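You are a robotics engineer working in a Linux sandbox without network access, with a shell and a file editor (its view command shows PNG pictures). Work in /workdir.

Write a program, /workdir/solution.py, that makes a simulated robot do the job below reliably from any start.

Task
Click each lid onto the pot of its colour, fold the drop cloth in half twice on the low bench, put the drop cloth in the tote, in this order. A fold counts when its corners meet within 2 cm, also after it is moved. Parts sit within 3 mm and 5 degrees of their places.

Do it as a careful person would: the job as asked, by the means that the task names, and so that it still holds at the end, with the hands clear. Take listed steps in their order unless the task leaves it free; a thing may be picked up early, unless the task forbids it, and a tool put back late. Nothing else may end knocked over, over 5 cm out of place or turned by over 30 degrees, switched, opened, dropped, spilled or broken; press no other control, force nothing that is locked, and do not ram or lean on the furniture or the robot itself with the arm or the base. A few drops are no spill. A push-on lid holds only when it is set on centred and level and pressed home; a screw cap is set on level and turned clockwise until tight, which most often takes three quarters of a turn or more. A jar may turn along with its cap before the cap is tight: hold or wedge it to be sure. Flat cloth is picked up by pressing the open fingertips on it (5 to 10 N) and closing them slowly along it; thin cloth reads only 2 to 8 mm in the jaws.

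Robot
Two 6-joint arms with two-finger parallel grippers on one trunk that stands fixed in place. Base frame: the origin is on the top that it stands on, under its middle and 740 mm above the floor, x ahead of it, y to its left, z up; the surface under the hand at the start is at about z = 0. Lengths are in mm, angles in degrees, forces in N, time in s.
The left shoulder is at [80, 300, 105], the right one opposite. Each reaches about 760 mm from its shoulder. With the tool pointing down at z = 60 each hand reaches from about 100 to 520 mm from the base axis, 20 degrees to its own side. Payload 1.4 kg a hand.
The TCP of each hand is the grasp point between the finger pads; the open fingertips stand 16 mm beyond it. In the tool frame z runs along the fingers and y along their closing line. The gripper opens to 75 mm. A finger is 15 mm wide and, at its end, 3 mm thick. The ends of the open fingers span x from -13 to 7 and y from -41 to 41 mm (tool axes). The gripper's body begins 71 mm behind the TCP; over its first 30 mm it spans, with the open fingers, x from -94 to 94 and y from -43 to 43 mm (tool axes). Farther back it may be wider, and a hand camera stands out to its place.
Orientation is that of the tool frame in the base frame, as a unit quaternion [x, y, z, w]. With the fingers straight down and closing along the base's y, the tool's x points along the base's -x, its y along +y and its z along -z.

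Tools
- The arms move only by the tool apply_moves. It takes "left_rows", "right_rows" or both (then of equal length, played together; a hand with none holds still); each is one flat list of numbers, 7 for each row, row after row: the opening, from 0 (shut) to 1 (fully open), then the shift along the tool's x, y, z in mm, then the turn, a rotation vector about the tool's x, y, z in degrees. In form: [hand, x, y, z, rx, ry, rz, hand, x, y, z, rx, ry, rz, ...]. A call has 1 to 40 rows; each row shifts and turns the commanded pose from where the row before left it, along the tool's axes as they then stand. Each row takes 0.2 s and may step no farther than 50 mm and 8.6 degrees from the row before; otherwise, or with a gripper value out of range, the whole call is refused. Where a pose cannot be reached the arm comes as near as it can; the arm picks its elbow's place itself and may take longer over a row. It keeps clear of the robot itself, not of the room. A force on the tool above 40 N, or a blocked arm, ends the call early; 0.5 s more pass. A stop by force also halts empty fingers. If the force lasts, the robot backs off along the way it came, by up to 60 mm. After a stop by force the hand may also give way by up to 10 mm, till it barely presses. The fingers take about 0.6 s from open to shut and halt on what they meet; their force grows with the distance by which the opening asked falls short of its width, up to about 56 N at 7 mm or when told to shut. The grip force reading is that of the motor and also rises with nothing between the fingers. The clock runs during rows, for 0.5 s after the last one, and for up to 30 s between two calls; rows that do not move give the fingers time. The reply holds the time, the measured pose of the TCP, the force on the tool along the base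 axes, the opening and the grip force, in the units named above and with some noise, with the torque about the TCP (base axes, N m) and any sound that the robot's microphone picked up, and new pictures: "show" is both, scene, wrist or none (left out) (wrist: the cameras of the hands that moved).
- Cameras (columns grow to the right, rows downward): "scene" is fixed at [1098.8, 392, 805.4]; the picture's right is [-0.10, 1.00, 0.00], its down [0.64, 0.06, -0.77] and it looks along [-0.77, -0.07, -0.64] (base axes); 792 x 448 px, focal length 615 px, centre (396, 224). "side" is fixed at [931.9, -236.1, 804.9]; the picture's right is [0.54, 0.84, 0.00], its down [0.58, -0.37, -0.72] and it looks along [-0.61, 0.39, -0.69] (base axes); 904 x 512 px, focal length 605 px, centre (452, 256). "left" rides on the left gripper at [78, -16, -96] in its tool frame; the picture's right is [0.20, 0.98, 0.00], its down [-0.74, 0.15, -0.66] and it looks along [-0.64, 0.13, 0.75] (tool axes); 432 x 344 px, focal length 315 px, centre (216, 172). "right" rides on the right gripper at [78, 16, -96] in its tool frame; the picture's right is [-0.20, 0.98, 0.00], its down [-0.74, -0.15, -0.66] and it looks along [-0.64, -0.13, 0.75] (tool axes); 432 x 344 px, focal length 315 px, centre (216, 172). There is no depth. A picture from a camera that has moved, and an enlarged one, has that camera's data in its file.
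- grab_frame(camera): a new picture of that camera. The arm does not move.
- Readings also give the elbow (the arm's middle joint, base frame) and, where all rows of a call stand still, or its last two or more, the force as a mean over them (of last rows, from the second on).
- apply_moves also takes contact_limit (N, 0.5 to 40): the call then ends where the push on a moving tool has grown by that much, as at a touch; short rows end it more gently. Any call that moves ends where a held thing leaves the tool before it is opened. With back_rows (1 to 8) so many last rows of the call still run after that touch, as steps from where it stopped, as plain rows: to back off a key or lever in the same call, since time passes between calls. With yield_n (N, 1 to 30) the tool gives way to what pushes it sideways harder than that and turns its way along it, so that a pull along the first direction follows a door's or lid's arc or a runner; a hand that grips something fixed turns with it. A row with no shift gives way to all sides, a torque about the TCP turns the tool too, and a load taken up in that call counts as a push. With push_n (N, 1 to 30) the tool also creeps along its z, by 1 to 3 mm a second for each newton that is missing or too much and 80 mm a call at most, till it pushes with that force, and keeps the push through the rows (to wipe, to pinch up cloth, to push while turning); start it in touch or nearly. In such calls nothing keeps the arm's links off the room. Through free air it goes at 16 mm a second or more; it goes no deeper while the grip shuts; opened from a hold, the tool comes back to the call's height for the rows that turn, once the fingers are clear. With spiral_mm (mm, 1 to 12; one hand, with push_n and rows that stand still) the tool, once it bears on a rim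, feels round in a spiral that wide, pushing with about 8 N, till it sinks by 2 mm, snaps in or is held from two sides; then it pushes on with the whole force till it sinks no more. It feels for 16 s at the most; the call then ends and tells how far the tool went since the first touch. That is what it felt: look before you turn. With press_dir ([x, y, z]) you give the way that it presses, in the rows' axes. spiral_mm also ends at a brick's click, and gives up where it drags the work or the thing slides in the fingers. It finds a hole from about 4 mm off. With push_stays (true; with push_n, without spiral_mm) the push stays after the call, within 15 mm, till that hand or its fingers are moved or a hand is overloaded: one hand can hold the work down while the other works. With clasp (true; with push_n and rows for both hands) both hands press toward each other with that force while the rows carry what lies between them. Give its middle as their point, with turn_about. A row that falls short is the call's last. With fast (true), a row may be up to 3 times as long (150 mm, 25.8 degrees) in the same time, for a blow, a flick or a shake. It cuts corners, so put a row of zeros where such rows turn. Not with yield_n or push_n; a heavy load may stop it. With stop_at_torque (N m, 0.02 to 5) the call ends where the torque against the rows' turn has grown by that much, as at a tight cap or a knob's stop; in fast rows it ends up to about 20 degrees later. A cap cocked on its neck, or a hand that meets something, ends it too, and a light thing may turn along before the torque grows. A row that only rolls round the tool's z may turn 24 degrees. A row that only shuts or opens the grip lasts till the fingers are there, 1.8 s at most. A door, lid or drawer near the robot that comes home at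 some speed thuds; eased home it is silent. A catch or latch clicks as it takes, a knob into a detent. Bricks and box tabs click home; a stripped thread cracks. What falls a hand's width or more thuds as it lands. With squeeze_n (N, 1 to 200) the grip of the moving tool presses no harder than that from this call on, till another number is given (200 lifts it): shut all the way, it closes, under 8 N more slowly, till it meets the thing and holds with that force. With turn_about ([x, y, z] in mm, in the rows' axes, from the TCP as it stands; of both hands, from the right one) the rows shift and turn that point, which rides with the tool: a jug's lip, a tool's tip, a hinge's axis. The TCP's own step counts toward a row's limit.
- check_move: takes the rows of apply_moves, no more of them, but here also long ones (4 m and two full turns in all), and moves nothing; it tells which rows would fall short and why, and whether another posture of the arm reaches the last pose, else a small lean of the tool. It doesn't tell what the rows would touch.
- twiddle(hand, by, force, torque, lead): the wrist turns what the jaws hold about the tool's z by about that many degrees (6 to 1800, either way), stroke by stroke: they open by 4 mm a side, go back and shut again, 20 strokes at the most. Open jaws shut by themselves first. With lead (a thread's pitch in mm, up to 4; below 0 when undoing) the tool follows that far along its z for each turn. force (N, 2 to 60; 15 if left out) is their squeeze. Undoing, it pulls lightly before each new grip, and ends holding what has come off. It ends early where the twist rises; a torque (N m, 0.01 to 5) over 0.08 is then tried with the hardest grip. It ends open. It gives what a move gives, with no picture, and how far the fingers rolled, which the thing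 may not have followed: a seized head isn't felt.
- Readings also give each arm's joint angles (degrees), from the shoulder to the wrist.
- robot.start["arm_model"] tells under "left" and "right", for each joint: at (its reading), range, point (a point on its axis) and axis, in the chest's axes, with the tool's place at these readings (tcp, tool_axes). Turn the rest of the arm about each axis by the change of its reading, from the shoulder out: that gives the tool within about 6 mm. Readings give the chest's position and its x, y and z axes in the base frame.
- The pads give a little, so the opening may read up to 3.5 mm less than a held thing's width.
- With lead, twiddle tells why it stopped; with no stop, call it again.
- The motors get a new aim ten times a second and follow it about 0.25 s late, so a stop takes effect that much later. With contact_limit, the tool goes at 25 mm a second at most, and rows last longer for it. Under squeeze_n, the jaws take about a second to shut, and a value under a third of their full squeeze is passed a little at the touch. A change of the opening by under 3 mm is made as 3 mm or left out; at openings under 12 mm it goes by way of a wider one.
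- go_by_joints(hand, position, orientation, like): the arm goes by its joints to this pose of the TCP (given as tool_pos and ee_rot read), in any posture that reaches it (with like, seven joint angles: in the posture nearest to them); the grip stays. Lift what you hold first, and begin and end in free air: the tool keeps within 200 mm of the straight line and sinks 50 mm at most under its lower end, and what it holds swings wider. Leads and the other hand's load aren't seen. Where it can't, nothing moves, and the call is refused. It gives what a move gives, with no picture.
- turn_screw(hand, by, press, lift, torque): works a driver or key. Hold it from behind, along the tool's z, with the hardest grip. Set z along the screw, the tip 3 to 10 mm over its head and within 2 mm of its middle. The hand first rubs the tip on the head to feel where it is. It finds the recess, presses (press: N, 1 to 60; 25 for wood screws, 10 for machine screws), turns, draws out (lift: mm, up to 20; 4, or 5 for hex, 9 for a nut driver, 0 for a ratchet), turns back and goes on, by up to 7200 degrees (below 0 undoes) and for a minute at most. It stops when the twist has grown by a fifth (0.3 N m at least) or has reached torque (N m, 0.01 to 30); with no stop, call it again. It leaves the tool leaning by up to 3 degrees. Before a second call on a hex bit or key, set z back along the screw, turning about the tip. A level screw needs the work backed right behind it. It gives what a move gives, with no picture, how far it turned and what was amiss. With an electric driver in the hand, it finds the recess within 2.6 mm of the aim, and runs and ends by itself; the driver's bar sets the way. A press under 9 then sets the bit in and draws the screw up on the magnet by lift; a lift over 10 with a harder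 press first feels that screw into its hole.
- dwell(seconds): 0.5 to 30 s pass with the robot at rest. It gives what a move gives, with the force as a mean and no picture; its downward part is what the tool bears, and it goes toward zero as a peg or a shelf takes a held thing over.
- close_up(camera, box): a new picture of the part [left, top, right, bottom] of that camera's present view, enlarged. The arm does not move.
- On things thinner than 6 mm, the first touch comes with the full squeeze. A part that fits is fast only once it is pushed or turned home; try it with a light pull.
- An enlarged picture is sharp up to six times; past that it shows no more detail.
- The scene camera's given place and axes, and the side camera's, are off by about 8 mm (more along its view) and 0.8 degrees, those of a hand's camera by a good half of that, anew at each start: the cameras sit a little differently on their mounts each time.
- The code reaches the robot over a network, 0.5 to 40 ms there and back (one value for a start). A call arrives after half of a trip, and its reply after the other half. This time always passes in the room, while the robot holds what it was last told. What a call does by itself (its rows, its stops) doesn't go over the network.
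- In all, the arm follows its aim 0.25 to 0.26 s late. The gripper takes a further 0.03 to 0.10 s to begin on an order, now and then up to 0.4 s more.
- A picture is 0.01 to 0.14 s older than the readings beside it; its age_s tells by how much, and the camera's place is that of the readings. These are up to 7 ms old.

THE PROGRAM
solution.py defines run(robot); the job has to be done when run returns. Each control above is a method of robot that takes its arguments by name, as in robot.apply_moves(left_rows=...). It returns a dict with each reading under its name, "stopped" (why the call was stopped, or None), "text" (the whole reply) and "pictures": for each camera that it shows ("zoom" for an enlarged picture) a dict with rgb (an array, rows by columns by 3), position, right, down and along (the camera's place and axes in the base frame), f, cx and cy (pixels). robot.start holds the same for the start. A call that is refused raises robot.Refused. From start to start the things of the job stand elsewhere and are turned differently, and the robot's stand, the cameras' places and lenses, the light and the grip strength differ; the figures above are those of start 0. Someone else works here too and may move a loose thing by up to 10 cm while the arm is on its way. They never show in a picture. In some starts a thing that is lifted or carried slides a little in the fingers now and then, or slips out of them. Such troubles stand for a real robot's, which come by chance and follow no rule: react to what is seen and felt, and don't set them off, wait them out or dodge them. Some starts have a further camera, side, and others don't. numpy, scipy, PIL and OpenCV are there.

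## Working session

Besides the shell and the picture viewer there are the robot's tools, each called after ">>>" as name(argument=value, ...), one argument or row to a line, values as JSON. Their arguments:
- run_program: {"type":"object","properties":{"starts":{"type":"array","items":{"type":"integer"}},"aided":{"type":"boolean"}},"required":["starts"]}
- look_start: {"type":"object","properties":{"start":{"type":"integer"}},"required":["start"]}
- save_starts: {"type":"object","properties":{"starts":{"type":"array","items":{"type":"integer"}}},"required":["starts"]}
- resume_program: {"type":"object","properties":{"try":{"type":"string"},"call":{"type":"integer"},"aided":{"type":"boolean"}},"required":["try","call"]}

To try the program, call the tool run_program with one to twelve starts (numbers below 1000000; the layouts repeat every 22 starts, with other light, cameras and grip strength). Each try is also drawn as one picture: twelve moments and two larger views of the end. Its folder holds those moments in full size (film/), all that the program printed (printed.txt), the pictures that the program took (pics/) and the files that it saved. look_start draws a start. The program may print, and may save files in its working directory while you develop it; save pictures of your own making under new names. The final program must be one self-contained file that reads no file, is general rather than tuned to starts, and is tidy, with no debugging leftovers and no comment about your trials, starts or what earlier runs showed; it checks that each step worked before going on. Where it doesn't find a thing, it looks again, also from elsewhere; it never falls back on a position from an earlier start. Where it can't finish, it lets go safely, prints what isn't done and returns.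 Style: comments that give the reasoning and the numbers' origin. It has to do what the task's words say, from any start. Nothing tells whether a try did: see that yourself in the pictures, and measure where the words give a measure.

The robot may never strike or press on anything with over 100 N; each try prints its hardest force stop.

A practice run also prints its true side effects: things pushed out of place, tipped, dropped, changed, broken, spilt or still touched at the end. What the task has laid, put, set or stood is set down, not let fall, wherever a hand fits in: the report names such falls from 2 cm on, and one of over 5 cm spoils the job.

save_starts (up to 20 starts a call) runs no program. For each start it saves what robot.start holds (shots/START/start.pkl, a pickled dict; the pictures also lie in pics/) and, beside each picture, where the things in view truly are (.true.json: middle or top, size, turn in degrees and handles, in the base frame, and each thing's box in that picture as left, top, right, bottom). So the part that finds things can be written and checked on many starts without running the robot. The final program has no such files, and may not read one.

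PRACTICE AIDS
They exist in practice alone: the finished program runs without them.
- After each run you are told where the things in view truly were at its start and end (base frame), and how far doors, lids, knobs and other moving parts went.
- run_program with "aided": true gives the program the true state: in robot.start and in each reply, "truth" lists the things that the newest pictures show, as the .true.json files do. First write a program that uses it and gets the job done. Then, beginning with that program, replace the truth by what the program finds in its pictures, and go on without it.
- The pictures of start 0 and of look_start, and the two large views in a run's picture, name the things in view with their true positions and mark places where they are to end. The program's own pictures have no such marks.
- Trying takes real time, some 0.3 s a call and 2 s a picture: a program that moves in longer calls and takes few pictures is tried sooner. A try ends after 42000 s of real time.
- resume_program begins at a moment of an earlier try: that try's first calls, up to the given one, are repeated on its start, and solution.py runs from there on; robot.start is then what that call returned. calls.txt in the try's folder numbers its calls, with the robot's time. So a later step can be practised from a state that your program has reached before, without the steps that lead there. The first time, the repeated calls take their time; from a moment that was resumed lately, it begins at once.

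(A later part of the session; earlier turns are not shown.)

View /workdir/view/a.png

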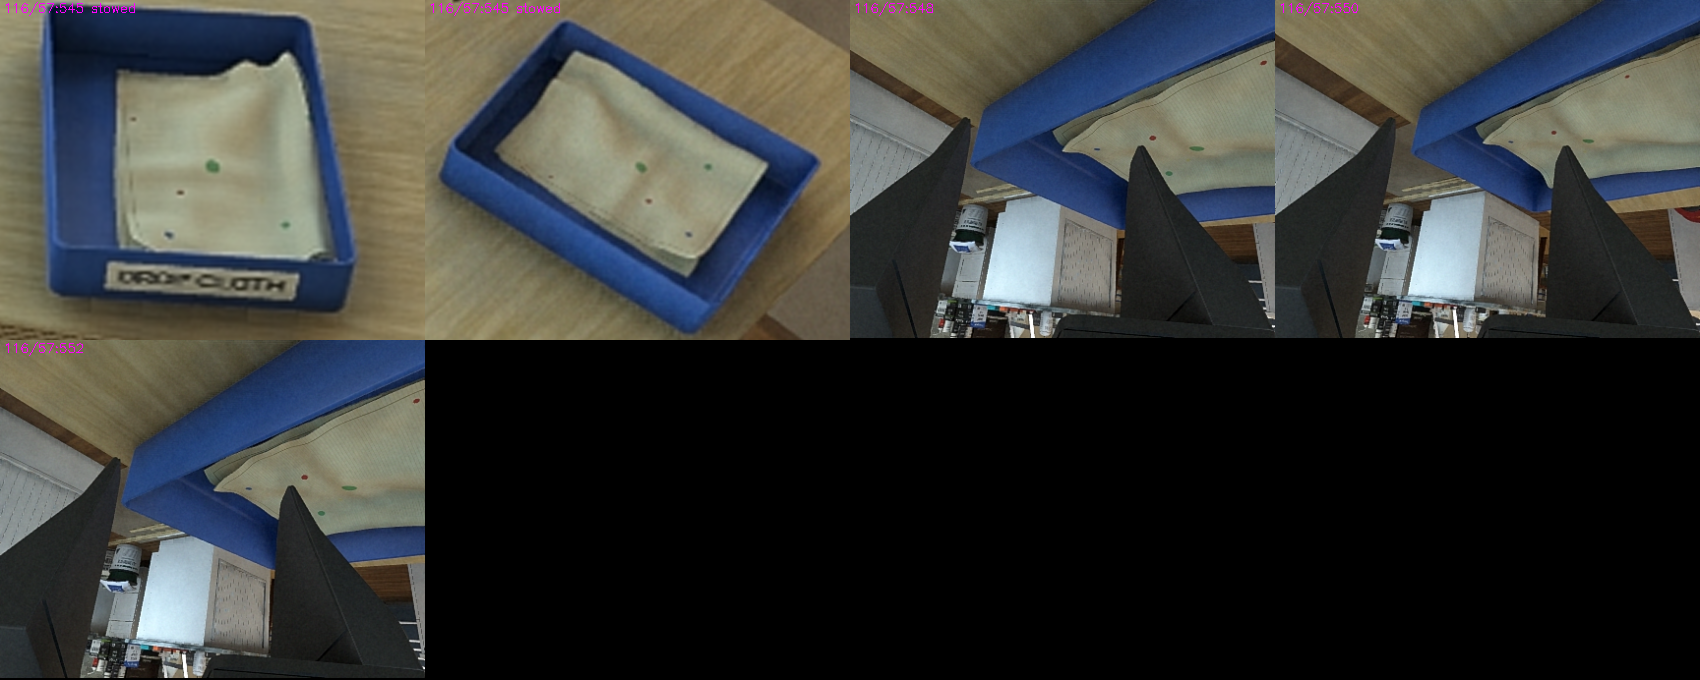

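```bash
cd /workdir/dev; grep -n "HALF\b.*=\|WALL.*=" ../src/d_survey.py | head -4; cat > tv.py <<'E'
from pl import *
from lib import *
import lib,re,glob
lib.note=lambda *a:None
for f in sorted(glob.glob('/workdir/runs/116*/in.pkl')):
    run=f.split('/')[-2];m=state(run,lib.Stower,'in');p=m.packet if hasattr(m,'packet') else m.extra['packet']
    L=[l for l in open(f[:-6]+'notes.txt') if '## stowed' in l][-1];c=np.array(eval(re.search(r'(\[\[.*?\]\])',L)[1])).mean(0)
    t=m.tote_frame(p.side);V=m.packet_corner(p,1)
    print(run,m.stower.name,'true',t.measure(c),'exp',t.measure(V.place),'yaw %.0f'%(wrap(p.yaw-t.yaw)/DEG),p.side,'reach %.0f'%norm((c-m.stower.base)[:2]),end=' ')
    arm=m.stower;target=at_height(c,1)+20*along(V.inward);yaw=V.inward
    off, lean, far = grid(np.arange(-90, 91, 15), np.arange(-25, 46, 10),np.arange(220, 461, 40))
    tools, mount = tool_axes(yaw + off * DEG, lean * DEG), m.mounts[arm]
    sight = tools @ (mount.ray(mount.size * [0.5, 0.28]) @ mount.tool)
    q = arm.inverse(target - far[:, None] * sight - tools @ mount.mount[0], tools)
    for w in(45,20):
        cost = np.abs(off) / 12 + np.abs(far - 220) / 30 + 12 * (1 + sight[:, 2])+shortfall(arm.room_in_joints(q) / DEG, 12, 4)+shortfall(m.room(target + 62 * sight / sight[:, 2:]), w, -np.inf) / 6
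        k=cost.argmin();print('|',off[k],lean[k],far[k],'slant %.0f'%(np.arccos(-sight[k,2])/DEG),end=' ')
    print('least %.0f'%(np.arccos(-sight[np.isfinite(cost),2]).min()/DEG))
E
python3 tv.py 2>&1 | tail -12; grep -n "def tool_axes" -A8 ../src/a_core.py
```

```text
116_start46 left true [-46. -76.] exp [ -84. -103.] yaw -178 -1 reach 336 | 0 -5 220 slant 23 | 0 -5 220 slant 23 least 6
116_start47 left true [-72. -83.] exp [-108.  -79.] yaw 170 1 reach 500 | 15 -25 220 slant 6 | 15 -25 220 slant 6 least 6
116_start49 left true [-51. -98.] exp [ -78. -104.] yaw -178 -1 reach 353 | 0 -5 220 slant 23 | 0 5 220 slant 32 least 6
116_start51 left true [ -56. -111.] exp [ -74. -108.] yaw 180 1 reach 514 | -60 15 220 slant 42 | -60 15 220 slant 42 least 42
116_start52 left true [-63. -93.] exp [ -75. -110.] yaw -179 -1 reach 407 | 30 -25 220 slant 6 | 30 -25 220 slant 6 least 6
116_start55 left true [ 23. -32.] exp [-72. -85.] yaw 172 1 reach 518 | -15 25 220 slant 52 | -15 25 220 slant 52 least 6
116_start57 left true [ -55. -114.] exp [-106.  -84.] yaw 171 1 reach 617 | -90 25 300 slant 52 | -90 25 300 slant 52 least 52
116_start59 left true [-46. -90.] exp [ -82. -102.] yaw 176 1 reach 527 | 45 -25 220 slant 6 | -30 25 220 slant 52 least 6
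116_start63 left true [-28. -50.] exp [-109.  -76.] yaw 169 1 reach 468 | 0 -25 220 slant 6 | 0 -25 220 slant 6 least 6
77:def tool_axes(yaw, lean=0.0, swing=0.0):
78-    """The hand turned by yaw about the vertical, its tips leant ahead about the
79-    closing line and swung sideways."""
80-    return turn(2, yaw) @ turn(1, -np.asarray(lean, float)) @ turn(0, swing) @ DOWN
81-
82-
83-def grid(*axes):
84-    return [a.ravel() for a in np.meshgrid(*axes, indexing="ij")]
85-
```

```bash
cd /workdir/dev; python3 - <<'E'
s=open('tv.py').read()
s=s[:s.index('    off, lean')]+'''    for row in(.28,.2):
        off, lean,swing, far = grid(np.arange(-180, 180, 15), np.arange(-35, 46, 10),np.arange(-45,46,15),np.arange(180, 341, 40))
        tools, mount = tool_axes(yaw + off * DEG, lean * DEG,swing*DEG), m.mounts[arm]
        sight = tools @ (mount.ray(mount.size * [0.5, row]) @ mount.tool)
        q = arm.inverse(target - far[:, None] * sight - tools @ mount.mount[0], tools)
        cost = np.abs(off) / 30 +abs(swing)/30+ np.abs(far - 220) / 30 + 30 * (1 + sight[:, 2])+shortfall(arm.room_in_joints(q) / DEG, 12, 4)+shortfall(m.room(target + 62 * sight / sight[:, 2:]), 45, -np.inf) / 6
        m.cloth=[Layer(35)];cost[~m.is_free(arm,q,20)]=np.inf
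        k=cost.argmin();print('|',off[k],lean[k],swing[k],far[k],'slant %.0f'%(np.arccos(-sight[k,2])/DEG),end=' ')
    print()
'''
open('tv2.py','w').write(s)
E
time python3 tv2.py | cut -c1-12,60-200; python3 - <<'E'
import pickle,numpy as np
o=[]
for d,pl,inw,tote,order in pickle.load(open('/tmp/ly11.pkl','rb')):
    w=d['place']-pl;o.append((order is not None)*100+tote*100+int(np.degrees(np.arccos(w[2]/np.linalg.norm(w)))))
print(sorted(o))
E
```

```text
116_start46 8 -1 reach 336 | 15 -25 -15 220 slant 8 | 0 -15 -15 220 slant 12 
116_start47  1 reach 500 | 0 -25 -15 220 slant 8 | 0 -25 -15 220 slant 9 
116_start49 8 -1 reach 353 | 15 -25 -15 220 slant 8 | 0 -15 -15 220 slant 12 
116_start51 80 1 reach 514 | 15 -25 -15 220 slant 8 | 0 -15 -15 220 slant 12 
116_start52 9 -1 reach 407 | 0 -25 -15 220 slant 8 | 0 -25 -15 220 slant 10 
116_start55  reach 518 | 30 -25 -15 220 slant 8 | 15 -15 -15 220 slant 12 
116_start57 71 1 reach 617 | 0 -25 -30 220 slant 22 | 0 -25 -30 220 slant 23 
116_start59  1 reach 527 | 15 -25 -15 220 slant 8 | 15 -25 -15 220 slant 9 
116_start63  1 reach 468 | 0 -25 0 220 slant 6 | 0 -25 0 220 slant 5 
[3, 3, 4, 4, 5, 5, 5, 5, 5, 5, 5, 6, 7, 7, 7, 7, 7, 7, 8, 8, 8, 9, 9, 11, 11, 16, 16, 16, 17, 17, 17, 18, 18, 18, 18, 20, 26, 26, 26, 27, 27, 27, 28, 28, 28, 28, 28, 28, 29, 29, 30, 30, 30, 30, 30, 30, 30, 30, 30, 31, 31, 31, 31, 38, 38, 38, 38, 39, 39, 39, 40, 40, 41, 42, 50, 51, 52, 104, 104, 107, 108, 108, 108, 109, 109, 109, 116, 116, 116, 116, 116, 116, 116, 116, 116, 116, 117, 117, 117, 117, 117, 117, 117, 117, 117, 117, 118, 118, 118, 118, 119, 119, 119, 119, 120, 123, 126, 126, 202, 204, 204, 204, 205, 205, 205, 205, 206, 209, 209, 210, 210, 249]
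real	0m5.143s
user	0m5.056s
sys	0m0.254s
```

```bash
cd /workdir; cat > /tmp/e5.py <<'E'
from sub import *
between('f_hands.py','    def look_at(','''        sight = tools @''','''    def look_at(self, arm, target, yaw, cloth, distance=270, plumb=False):
        """A steep picture of a place from about that far, facing about this way; None if the camera
        cannot get there. For a plumb one the hand may also swing sideways."""
        off, lean, swing, far = grid(np.arange(-90, 91, 15), np.arange(-25, 46, 10),
                                     np.arange(-45, 46, 15) if plumb else [0], np.arange(220, 461, 40))
        tools, mount = tool_axes(yaw + off * DEG, lean * DEG, swing * DEG), self.mounts[arm]
''')
sub('f_hands.py','''np.abs(off) / 12 + np.abs(far - distance) / 30 + 12 * (1 + sight[:, 2])
''','''np.abs(off) / 12 + np.abs(swing) / 25 + np.abs(far - distance) / 30
        cost += (30 if plumb else 12) * (1 + sight[:, 2])
''')
sub('i_fold.py',"self.drapes(35), distance)","self.drapes(35), distance, plumb=True)")
between('j_stow.py','''        yaw = heading(tail - arm.tip) - packet''','''        self.lift_off([arm])''','')
sub('j_stow.py','''        stack = self.measure_stack(arm, self.packet_corner(packet, 1), 4)
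''','''        tote = self.tote_frame(packet.side)
        stack = self.measure_stack(arm, self.packet_corner(Frames(tote(*STOWED), tote.yaw + np.pi, tote.side), 1), 4)
''')
sub('j_stow.py','''(88, 116, 30)])
''','''(88, 116, 30)])
STOWED = (32, 32)  # where that leaves the cloth's middle
''')
between('j_stow.py','TRAIL = heading','SWING =','HITCH = 175.0  # dragged, the cloth turns like a trailer of this length\n')
E
PYTHONPATH=. python3 /tmp/e5.py; grep -n TRAIL src/*.py; python3 build.py exp/util.py; cd dev; cat > mock_more.py <<'E'
import itertools
_tops=itertools.chain([3,3,20,3,3,3,3,25,3,3,25,3,3,25,3],itertools.repeat(3))
_tc=Chart.top_corner
def tc(s,o): _tc(s,o);return next(_tops)*along(o.inward)
Chart.top_corner=tc
def fp(s,e): _fp(s,e);return e
_fp=Stower.find_packet;Stower.find_packet=fp
lib.ATTEMPT=-1000
E
(time V=1 python3 mock.py 103_start3) 2>&1 | grep -v "^carry\|^stack\|^frame\|^look\|^press\|^shut\|^pinch\|^pat\|^top fit\|^turn\|^lower\|^placed\|^before" | cut -c1-170 | tail -50
```

```text
shake left [109, 109]
shake right [109, 109]
corners right [267.  93.   0.] [Corner([267.  93.] in 0 angle 90 straight 1.00 hems [3. 3.])]
close [Corner([267.  93.] in 0 angle 90 straight 1.00 hems [3. 3.])]
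landed [-25.  -0.] True
shake left [109, 110]
shake right [109, 109]
shake left [109, 109]
shake right [109, 109]
corners left [265. 264.   0.] [Corner([265. 264.] in 0 angle 90 straight 1.00 hems [3. 3.])]
close [Corner([265. 264.] in 0 angle 90 straight 1.00 hems [3. 3.])]
landed [-25.   0.] True
shake left [109, 110]
shake right [109, 109]
shake left [109, 109]
shake right [109, 109]
strain 0.5 planned 0.5
anchor None
anchor None
strain 10.822213258455697 planned 10.822213258455697
tips shift [0. 0. 0.]
gap left 2.9999999999999996 spread 0.0 known [[-1, 0], [0, 0], [-3, 0], [-3, 0]]
tips shift [0. 0. 0.]
gap right 2.9999999999999996 spread 0.0 known [[-1, 0], [0, 0], [-3, 0], [-3, 0]]
pairs [np.float64(0.0), np.float64(0.0)]
Traceback (most recent call last):
  File "/workdir/dev/mock.py", line 59, in <module>
    t=time.time();print(run,lib.put_cloth_away(m),'clock %.0f cpu %.0f'%(m.reply['clock'],time.time()-t),flush=True)
                            ~~~~~~~~~~~~~~~~~~^^^
  File "<string>", line 13, in put_cloth_away
  File "/workdir/dev/lib.py", line 3460, in fold_again
    side = self.take_side(self.side_of(self.frame_of(stacks)[0]), stacks[self.far])
  File "/workdir/dev/lib.py", line 3430, in take_side
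    seen = self.take_stack(near, corners[near], between, leave=False, spread=15)
  File "/workdir/dev/lib.py", line 3168, in take_stack
    corner, tool = self.approach_stack(arm, corner, variant, **options)
                   ~~~~~~~~~~~~~~~~~~~^^^^^^^^^^^^^^^^^^^^^^^^^^^^^^^^^
  File "/workdir/dev/lib.py", line 3149, in approach_stack
    tool, chart = self.approach(arm, corner, pinch, **options)
                  ~~~~~~~~~~~~~^^^^^^^^^^^^^^^^^^^^^^^^^^^^^^^
  File "/workdir/dev/lib.py", line 2517, in approach
    tool = self.plan_touch(arm, place, corner.inward + pinch.yaw, opening=pinch.opening, **options)
  File "/workdir/dev/lib.py", line 1905, in plan_touch
    cost, tools = self.strain_at_bench(arm, place, yaw, **options)
                  ~~~~~~~~~~~~~~~~~~~~^^^^^^^^^^^^^^^^^^^^^^^^^^^^
TypeError: Hands.strain_at_bench() got an unexpected keyword argument 'leave'

real	1m1.641s
user	1m1.031s
sys	0m0.711s
```

```bash
cd /workdir; sed -i 's/between, leave=False, spread=15/between, whole=True, spread=15/' src/i_fold.py; python3 build.py exp/util.py; cd dev; (V=1 python3 mock.py 103_start3 2>&1 | grep -v "^carry\|^stack\|^frame\|^look\|^press\|^shut\|^pinch\|^pat\|^top fit\|^turn\|^lower\|^placed\|^before\|^shake\|^corners\|^close\|^landed\|^anchor\|^tips\|^strain" | cut -c1-150 > /tmp/mock.txt &) ; cat > ev.py <<'E'
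from kept import *
from lib import *
ims=[]
for run in sorted(glob.glob('/workdir/runs/'+sys.argv[1]+'*')):
  S=[s for s in shots(run.split('/')[-1]) if s.tag==sys.argv[2] and s.corners is not None]
  for s in S:
    V=s.corners.mean(0);M=np.array(s.middle,float);sg=-1 if int(s.name.split('/')[1].split(':')[0])%22 in(1,2,5,6,8,10,14,20) else 1
    R=turn(2,heading(V-M)+sg*35*DEG);u=np.arange(-160,160,1.);v=np.arange(-120,120,1.)
    pts=at_height(M,8)+u[:,None,None]*R[:,0]+v[None,:,None]*R[:,1]*sg
    im=np.dstack([s.sample(s.rgb[...,j].astype(np.float32),pts) for j in range(3)]);im=((im-im.mean((0,1)))*1.8+128).clip(0,255).astype(np.uint8)
    ims.append(label(im,s.name))
sheet(ims,7,'/workdir/view/a.png')
E
python3 ev.py 116 laid
```

```text
(no output)
```

View /workdir/view/a.png

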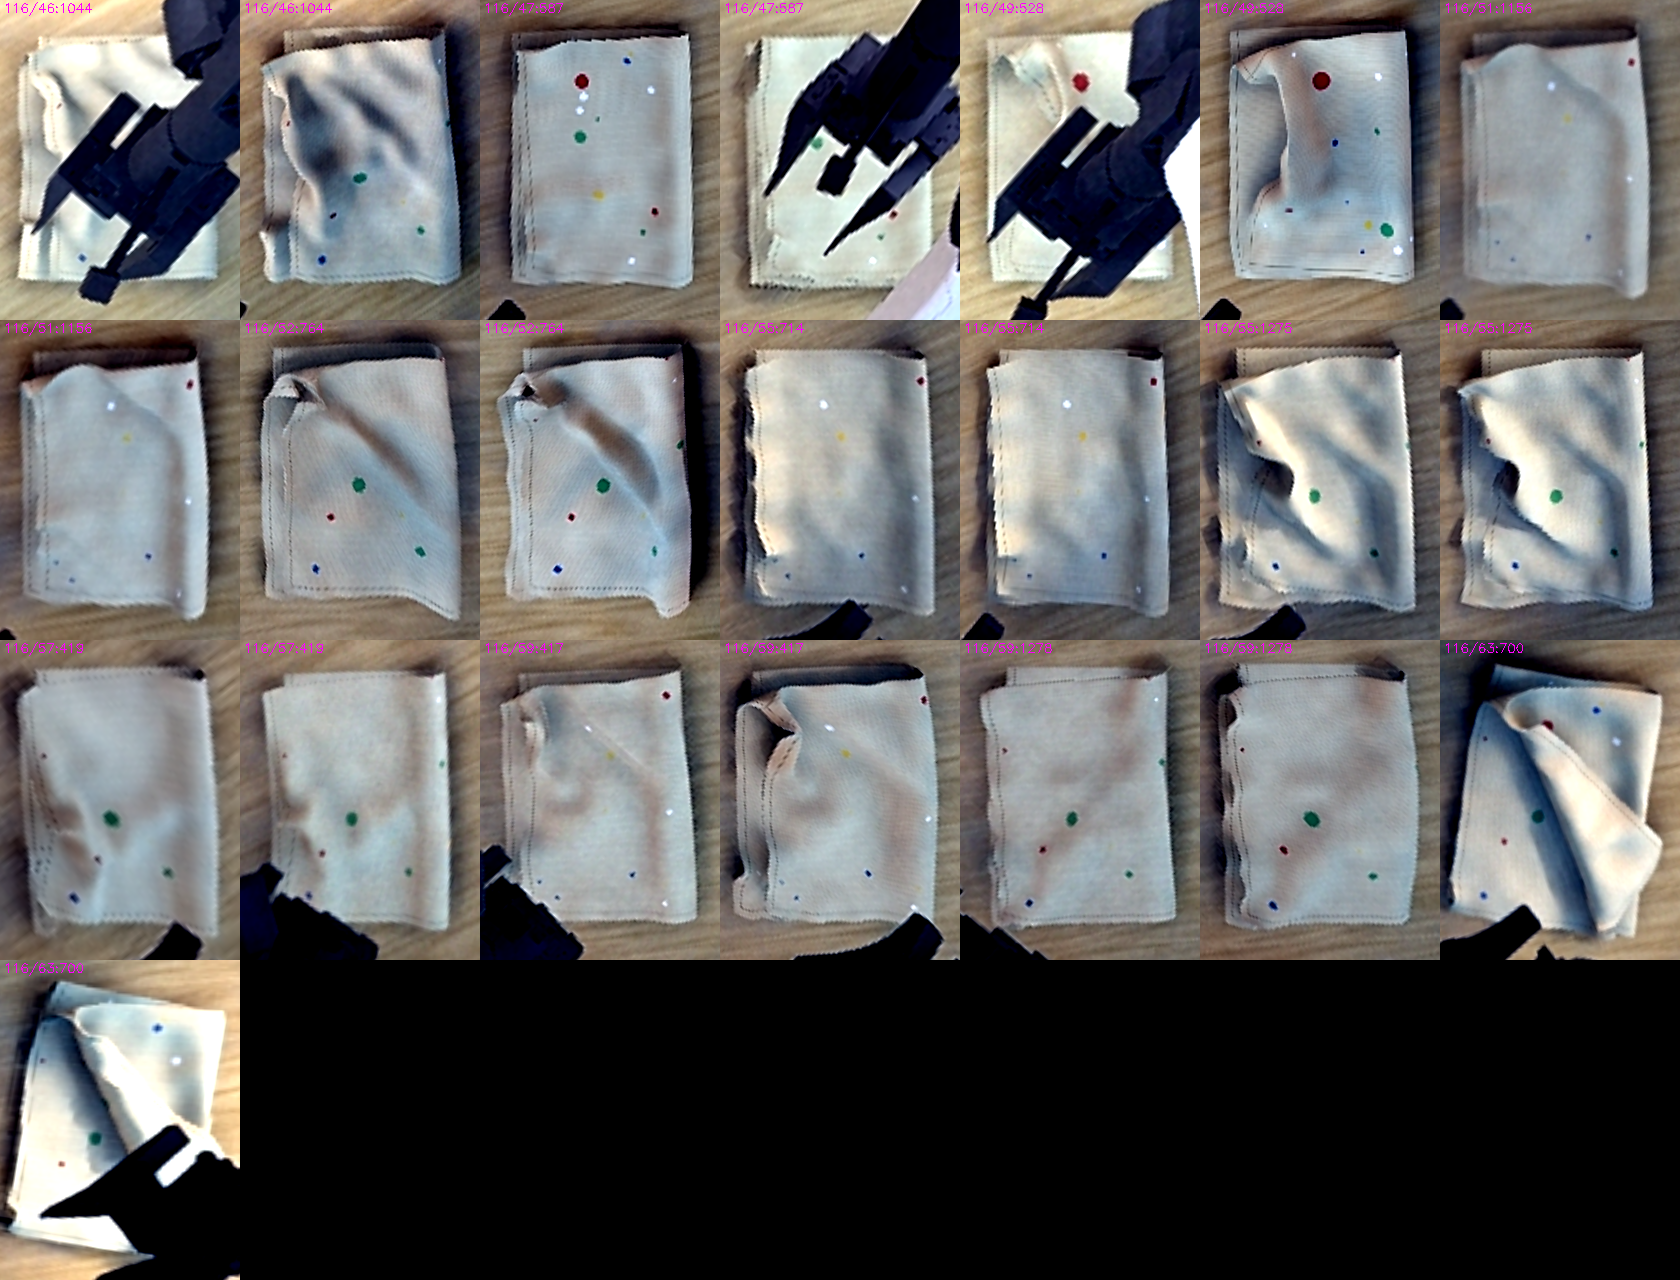

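```bash
cd /workdir; cp -r src bak/src_117; tail -c 2500 /tmp/mock.txt; cat stat.sh; wc -l src/*
```

```text
# dev build that never gives an attempt up, goes on folding anew, and stops hard at a clock limit
cd /workdir; (cat exp/lab_two.py; sed 's/^def run(robot)/def run0(robot)/' src/z_run.py; cat <<F
LIMIT=${1:-1900};PATIENCE=9999;LIDS=${2:-1}
class Over(BaseException): pass
_take2=Mover.take
def take2(s,r):
    _take2(s,r)
    if r['clock']>LIMIT: raise Over
Mover.take=take2
Folder.begin_anew=lambda s,why:note('WOULD',why)
def main(robot):
    m=Stower(robot)
    try:
        m.survey()
        if LIDS: print(m.fit_lids())
        save(m,'lids')
        while m.reply['clock']<LIMIT-450: note('RESULT',put_cloth_away(m))
    except Over: print('limit')
F
) | sh mk.sh
   336 src/a_core.py
   312 src/b_motion.py
   383 src/c_sight.py
   403 src/d_survey.py
   329 src/e_lids.py
   247 src/f_hands.py
   324 src/g_chart.py
   613 src/h_spread.py
   614 src/i_fold.py
   179 src/j_stow.py
    39 src/z_run.py
  3779 total
```

```bash
cd /workdir; sed -n 1,330p src/i_fold.py | cut -c1-220
```

```text
# ----------------------------------------------------------------------------
# Folding: the cloth hangs by one edge, its lower half is dragged onto the bench,
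# and the hands come back over it to the lower edge.
# ----------------------------------------------------------------------------

HALF_LONG = LENGTH / 2 - 4  # the bend takes up a little
# A hanging edge digs in and rolls under, unless it is dragged for about 100 mm while it barely
# bears on the bench. The hands' way for that: ahead of where the edge comes to lie, and up from
# where it just touches.
DRAG_WAY = ((-85, 8), (115, -52))
# For the second fold the hands lift the far side and so drag the near one toward them, to about
# this far from where the far side lay. There the far hand reaches it.
DRAGGED = 190.0
# The hands' stops, as ahead, in from the side's ends, up and the share of their turn: from where
# the far side lay, and then from the near one. The arc keeps the cloth taut, or it would crease
# short of its middle. The side itself stays slack, or its hem would stay flopped over.
SIDE_WAY = ((35, 30, 45, 0), (0, 30, 110, 0.1), (-30, 30, 190, 0.25))
ARC_OVER = ((-155, 30, 150, 0.45), (-105, 30, 125, 0.65))
ARC_DOWN = ((-80, 30, 98, 0.85), (-58, 28, 64, 1), (-42, 22, 40, 1))
ARC_END = ((-26, 22, 22, 1),)
# How far in and across the hands aim off the lower corners, to make up for how cloth drops. The first
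# fold's far corner is also kept 8 mm back, since the second fold rolls it out by about twice that.
AIM_NEAR, AIM_FAR, AIM_AGAIN = (-1, 5), (7, -4), (0, -5.5)
CREEP = (0, 2.5)  # half of what the upper layers slide on their way into the tote
# The corners have to meet within 20 mm. For the top one the stack's height takes some of that.
SPREAD_ALLOWED, GAP_ALLOWED = 18.0, 16.0
TWO_LAYERS = 1.85  # they hardly ever read less in the jaws, though a single one may read more
PATIENCE = 1700.0  # s on the robot's clock, after which the cloth gets no new attempt
ATTEMPT = 1300.0  # s that one may take


def outline_fits(charts, frames, pairs):
    """For each frame, how many of these pairs of places show cloth and wood, in this order."""
    # 1 is cloth, -1 wood, 0 unseen.
    evidence = np.clip(sum(2 * chart.cloth - chart.seen for chart in charts), -1, 1)
    return sum(np.maximum(np.minimum(charts[0].at(evidence, frames(*inner)),
                                     -charts[0].at(evidence, frames(*outer))), 0)
               for inner, outer in pairs)


def fit_edge(charts, frame, width):
    """The frame near this one whose open edge and sides part cloth from wood best, or None."""
    ahead, across, skew = grid(np.arange(-100, 171, 5), np.arange(-70, 71, 5), np.arange(-32, 33, 2) * DEG)
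    frames = Frames(frame(ahead, width / 2 + across), frame.yaw + skew, frame.side)
    frames.origin = frames(0, -width / 2)
    if not charts:
        return None
    pairs = [((7, at), (-7, at)) for at in np.linspace(10, width - 10, 20)]
    pairs += [((at, side + way), (at, side - way)) for at in np.linspace(10, 100, 7)
              for side, way in ((0, 7), (width, -7))]
    fits = outline_fits(charts, frames, pairs)
    fits -= np.abs(across) / 60  # with no side in view, the cloth is where it was meant to be
    near = fits > fits.max() - 1
    note('fit', fits.max(), near.sum(), frames.origin[near].mean(0), frames.origin[near].std(0), frames.yaw[near].mean() / DEG)
    if fits.max() < 8:
        return None
    return Frames(frames.origin[near].mean(0), frames.yaw[near].mean(), frame.side)


class Folder(Spreader):
    # A frame's origin is the far hand's corner of an edge; the rest of the cloth lies ahead.

    def inward(self, arm, frame):
        """The bisector of the edge's corner on this arm's side."""
        return frame.yaw + (1 if arm is self.far else -1) * frame.side * np.pi / 4

    def corner_of(self, arm, frame, width):
        return Corner(frame(0, width * (arm is self.near)), self.inward(arm, frame))

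    def beside(self, corner, offset):
        """The way so far in and across from a corner; mirrored if the near arm is the right one."""
        return turn(2, corner.inward) @ [offset[0], offset[1] * self.near.side, 0]

    def frame_of(self, corners):
        """The frame whose edge runs between these two corners, and that edge's length."""
        far, near, side = corners[self.far].place, corners[self.near].place, self.near.side
        return Frames(at_height(far, 0), heading(near - far) - side * np.pi / 2, side), norm(near - far)

    def side_of(self, frame):
        """The frame of the far side of the cloth that is folded once."""
        return Frames(frame(HALF_LONG), frame.yaw + frame.side * np.pi / 2, frame.side)

    def fence(self, arm, frame, span):
        """The way from this hand to the other one on an edge."""
        return frame(0, span if arm is self.far else -span) - frame(0)

    def strain_at_corner(self, arm, frames, width, pinch, **options):
        corner = self.corner_of(arm, frames, width)
        return self.strain_at_bench(arm, pinch.place(corner), corner.inward + pinch.yaw, spread=15,
                                    opening=pinch.opening, alone=True, **options)[0]

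    def strain_at_edge(self, frames):
        return sum(self.strain_at_corner(arm, frames, WIDTH, nip(1, frames.side), both_ways=True,
                                         fence=self.fence(arm, frames, SHORT)) for arm in self.arms)

    def strain_at_end(self, frames):
        """At the end of the second fold the far arm is stretched and its wrist wound up, and the
        near arm is cramped."""
        side = self.side_of(frames)
        far, near = ((side(DRAGGED - 17, across) - arm.base)[..., :2]
                     for arm, across in ((self.far, 17), (self.near, HALF_LONG - 17)))
        roll = np.abs(wrap(heading(far) - frames.yaw + frames.side * np.pi / 4)) / DEG
        return (shortfall(-norm(far), -600, -750) / 8 + shortfall(norm(near), 260, 195) / 8
                + shortfall(-roll, -100, -150) / 4)

    def strain_of_both_folds(self, frames):
        side = self.side_of(frames)
        return self.strain_at_edge(frames) + self.strain_at_end(frames) + sum(
            self.strain_at_corner(arm, side, HALF_LONG, nip(2, -side.side)) for arm in self.arms)

    def plan_fold(self):
        """The frame in which the cloth's lower edge is to lie."""
        def lying(f):
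            # No finger comes to the fold's near end, so that may lie right at the bench's edge.
            rooms = [np.min([self.room(f(ahead, share * WIDTH), 45 * share) for share in np.linspace(0, 1, 4)], 0)
                     for ahead in (DRAG_WAY[0][0], -10, LENGTH / 4, LENGTH / 2)]
            return self.strain_at_end(f) + shortfall(rooms[0], 30, -5) / 5 + sum(
                shortfall(room, 50, 12) / 5 + shortfall(room, 25, 12) for room in rooms[1:])

        def holding(f):
            # If it must be, a hand begins its drag a little late.
            return sum(self.strain_aloft(arm, f(0.54 * LONG, across, 0.45 * LONG))
                       + np.minimum(*(self.strain_aloft(arm, f(DRAG_WAY[0][0] + late, across, LONG - 20)) + late / 2
                                      for late in (0, 30)))
                       for arm, across in ((self.far, 22), (self.near, WIDTH - 22)))

        def folding(f):
            return sum(self.strain_of_both_folds(Frames(f(ahead), f.yaw, f.side))
                       for ahead in (-10, 15)) / 2 - self.strain_at_end(f)

        return cheapest(self.frames(np.arange(-45, 46, 5), 10), lying, holding, folding)

    def carry_edge(self, frame, width, span, stops, sags=(0, 0), **options):
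        """Takes the held edge through these places (ahead, up); each hand lower by its sag."""
        ways = {arm: [frame(ahead, (width + side * span) / 2, up - sag) for ahead, up in stops]
                for arm, side, sag in zip((self.far, self.near), (-1, 1), sags)}
        self.carry(ways, **options)

    def look_back(self, arm, frame, width):
        """The hand turns about its fingertips till its camera sees the lower edge."""
        yaw, lean, swing = grid(np.arange(60, 151, 10), np.arange(-30, 46, 10), np.arange(-45, 46, 10))
        inward = np.sign(self.inward(arm, frame) - frame.yaw)
        tools = tool_axes(frame.yaw + inward * yaw * DEG, lean * DEG, swing * DEG)
        q, mount = arm.for_tip(arm.tip, tools), self.mounts[arm]
        edge = frame(*grid(np.array([-40, 20, 80]), np.linspace(-30, width + 30, 9)))
        seen = (edge - arm.tip) @ tools @ mount.tool.T + mount.tcp + mount.tool @ TIP
        # The shut fingers hide a wedge below their tips.
        across, down = np.moveaxis(mount.pixel(seen) - mount.pixel(mount.tcp + mount.tool @ TIP), -1, 0)
        share = (mount.shows(seen, 8) & (np.abs(across) > 0.6 * down + 15)).mean(1)
        cost = (30 * (1 - share) + yaw / 30 + np.hypot(lean, swing) / 20
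                + shortfall(arm.room_in_joints(q) / DEG, 12, 5)
                + shortfall(self.gap_between(arm, q), 40, 20) / 4)
        best = cost.argmin()
        note('look back', arm.name, cost[best], share[best], yaw[best], lean[best], swing[best])
        if np.isfinite(cost[best]) and share[best] > 0.15:
            _, axes = pose_line(arm.pose, (arm.pose[0], tools[best]))
            path = arm.for_tip(arm.tip, axes)
            self.follow({arm: path if arm.room_in_joints(path).min() > 0 else joint_line(arm.q, q[best])})
            return self.hand_shot(arm)
        return None

    def lay_lower_half(self, frame, width, span, hang, sags, wishes):
        """Gives the frame in which the lower edge has come to lie, if it shows."""
        (back, high), (ahead, low) = DRAG_WAY
        self.carry_edge(frame, width, span, [(back, hang + 30)], sags, wishes=wishes, speed=180,
                        rest=2, ease=GENTLY)
        see(self, 'hang')
        for stops in ([(back + 3, hang + high), (ahead, hang + low), (0.55 * hang, 0.5 * hang)],
                      [(0.38 * hang, 0.28 * hang)]):
            self.carry_edge(frame, width, span, stops, sags, speed=130)
            shots = [self.look_back(arm, frame, width) for arm in (self.far, self.near)]
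            laid = fit_edge([self.chart(shot, frame(50, width / 2), width / 2 + 130, 2.5)
                             for shot in shots if shot], frame, width)
            if laid:
                break
        see(self, 'half')
        return laid

    def chart_below(self, arm, corner, half, jutting):
        """The view of a corner from a hand that holds cloth inward of it, jutting out of the jaws."""
        chart = self.chart(self.hand_shot(arm), corner.place, half, 0.9)
        chart.hide(arm.tip - jutting * along(corner.inward), along(corner.inward))
        return chart

    def leaves_layer(self, arm, corner):
        """Raises a pinch, inward so that it draws at nothing, and tells whether cloth still lies there."""
        inward = along(corner.inward)
        self.carry({arm: [arm.tip + 30 * UP + 45 * inward]}, speed=80)
        chart = self.chart_below(arm, corner, 70, 28)
        offsets = chart.places - corner.place
        wedge = offsets @ inward > np.abs(offsets @ np.cross(UP, inward)) - 8
        note('behind', chart.cloth[wedge].sum() * chart.step ** 2, 'of', chart.seen[wedge].sum())
        see(self, 'raised', arm, corner, False)
        return chart.cloth[wedge].sum() * chart.step ** 2 > 100

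    def approach_stack(self, arm, corner, pinch, **options):
        """Brings the open fingers over a corner that lies about there. Gives it as seen, and
        their attitude."""
        for again in range(4):
            tool, chart = self.approach(arm, corner, pinch, **options)
            seen = chart.stack(corner, 40)
            if seen and norm(seen.place - corner.place) < 25:
                chart.anchor(seen)
                return seen, tool
            if not seen and again and 0 < self.from_tote(corner.place) < 80:
                return corner, tool  # from close by, the tote's wall hides it
            if not seen:
                self.set_jaws({arm: JAW})
                shot = self.look_at(arm, corner.place, corner.inward, self.drapes(50))
                seen = shot and self.chart(shot, corner.place, 170).stack(corner, 105)
            corner = seen or corner
        raise Trouble("a corner of the cloth is not in sight")

    def take_stack(self, arm, corner, pinch, whole=False, **options):
        """Pinches a stack's corner; if told to, checks that no layer is left. Gives the corner as seen."""
        ease = 0.0
        for tilt, deeper in pinch.tries:
            variant = pinch.altered(tilt - ease, deeper)
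            corner, tool = self.approach_stack(arm, corner, variant, **options)
            if not self.close_on(arm, corner, variant, tool):
                ease += 2.5 * whole  # the inner fingertip may have floated
                continue
            tip = arm.tip
            if not whole or arm.opening > TWO_LAYERS and not self.leaves_layer(arm, corner):
                return corner
            self.carry({arm: [at_height(tip, 18), at_height(tip, 7)]}, speed=50, rest=1)
            self.let_go([arm], 45)
            self.pat({arm: corner})
            ease -= 0.5
        raise Trouble("a corner of the cloth is not to be had")

    def take_top(self, arm, stack, lowest=None):
        """Skims a stack's top layer, or all down to that corner. Gives the stack as seen."""
        shift = next(way for way in (lowest, stack.top, 13 * along(stack.inward)) if way is not None)
        return self.take_stack(arm, stack, skim(self.near.side, shift), spread=15, both_ways=True)

    def find_lower_corners(self, frame, width, span):
        """The hands creep back toward the lower edge till their cameras have its corners from
        close by. The held edge stays slack; taut, its hem would flop over and dig in."""
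        found = {}
        for ahead, up in ((75, 50), (50, 35), (35, 25)):
            self.carry_edge(frame, width, span - 16, [(ahead, up)], speed=80)
            shifts = []
            for arm in self.arms:
                expected = self.corner_of(arm, frame, width)
                corner = self.chart_below(arm, expected, 115, 8).stack(expected, 45 if found else 70)
                note('lower', arm.name, expected.place, corner)
                if corner:
                    shifts.append(corner.place - expected.place)
                if corner and corner.hemmed:
                    found[arm] = corner
            if shifts:
                frame = Frames(frame.origin + np.mean(shifts, 0), frame.yaw, frame.side)
        return found

    def span_of(self, width):
        """The hands' distance when they hold an edge of this width."""
        return width - sum(arm.hold.inset[0] for arm in self.arms)

    def double_over(self, frame, width, strain, both_ways=False):
        """Brings the held edge over the lower one. Gives that one's corners, if they lie flat
        and where the strain of what follows is low."""
        arms, span, hang = (self.far, self.near), self.span_of(width), LONG - 11
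        wishes = {arm: self.plan_touch(arm, frame(25, (width + side * span) / 2),
                                       self.inward(arm, frame) + arm.hold.yaw, alone=True, both_ways=both_ways,
                                       fence=self.fence(arm, frame, span))
                  for arm, side in zip(arms, (-1, 1))}
        aimed, missed, least = frame, [], strain(frame)[0]
        sags = np.zeros(2)  # how much lower each hand must go
        for attempt in range(7):
            if self.near.tip[2] < 300:
                self.carry_edge(aimed, width, span - 15, [(60, 120), (130, 0.75 * hang), (20, hang + 30)],
                                wishes=wishes, speed=180)
            laid = self.lay_lower_half(aimed, width, span, hang, sags, wishes) or frame
            if max(norm(laid(0, at) - frame(0, at)) for at in (0, width)) < 50 + 10 * attempt:
                # Held cloth hangs straight down, so the hands must stay lower than they are
                # ahead, or the bend rolls too far.
                stops = [(0.5 * hang, 0.45 * hang), (0.3 * hang, 0.26 * hang)]
                self.carry_edge(laid, width, span - 16, stops[int(laid.measure(self.near.tip)[0] < 0.4 * hang):],
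                                speed=130)
                lower = self.find_lower_corners(laid, width, span)
                missed += [arm for arm in arms if arm not in lower]
                if max(map(missed.count, arms)) > 1:
                    break
                if len(lower) == 2:
                    laid = self.frame_of(lower)[0]
                    note('strain', strain(laid)[0], 'planned', least)
                    if strain(laid)[0] < least + 10 * (1 + attempt):
                        return lower
            # A side that hangs short touches late, and so lands too far ahead.
            ahead, across = np.transpose([frame.measure(laid(0, at)) - [0, at] for at in (0, width)])
            note('laid', ahead, across, 'sags', sags)
            # It lands 2 mm farther back for each mm of sag, and a tilt swings it sideways.
            change = np.clip(sags + 0.45 * ahead, -45, 85) - sags
            sags = sags + change
            aimed = Frames(aimed(0, -across.mean() - 1.5 * (change[0] - change[1])), frame.yaw, frame.side)
        # Either that hold is twisted after all, or the corner below it has a lasting crease.
        max(arms, key=missed.count).hold.fit = False
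        return None

    def change_ends(self, lower):
        """The hands put their worn holds down and nip the lower corners. Gives their distance."""
        frame, width = self.frame_of(lower)
        self.carry_edge(frame, width, self.span_of(width), [(130, 80), (145, 30)], speed=130)
        self.let_go(self.arms, 45)
        see(self, 'put')
        self.pat(lower)
        taken = {arm: self.take_stack(arm, lower[arm], nip(1, frame.side), spread=15, both_ways=True,
                                      fence=self.fence(arm, frame, width - 20))
                 for arm in (self.far, self.near)}
        for arm in self.arms:
            arm.hold.neat = arm.hold.fit = True
        see(self, 'nipped')
        return self.frame_of(taken)[1]

    def lower_onto(self, lower, layers, shifts, drawn=False):
        """Brings the held corners down so far beside these. If the held cloth may have drawn the
        lower one along, its corners are sought anew. Gives them."""
        def tips(up):
            return {arm: c.place + shifts[arm] + turn(2, c.inward) @ arm.hold.inset + (up + layers) * UP + self.floor
                    for arm, c in lower.items()}

        self.carry({arm: [tip] for arm, tip in tips(16).items()}, speed=50, rest=1)
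        note('before', [lower[arm].place for arm in lower])
        if drawn:
            lower = {arm: self.chart_below(arm, corner, 80, 8).stack(corner, 14) or corner
                     for arm, corner in lower.items()}
        self.carry({arm: [tip] for arm, tip in tips(7).items()}, speed=50, rest=1)
```

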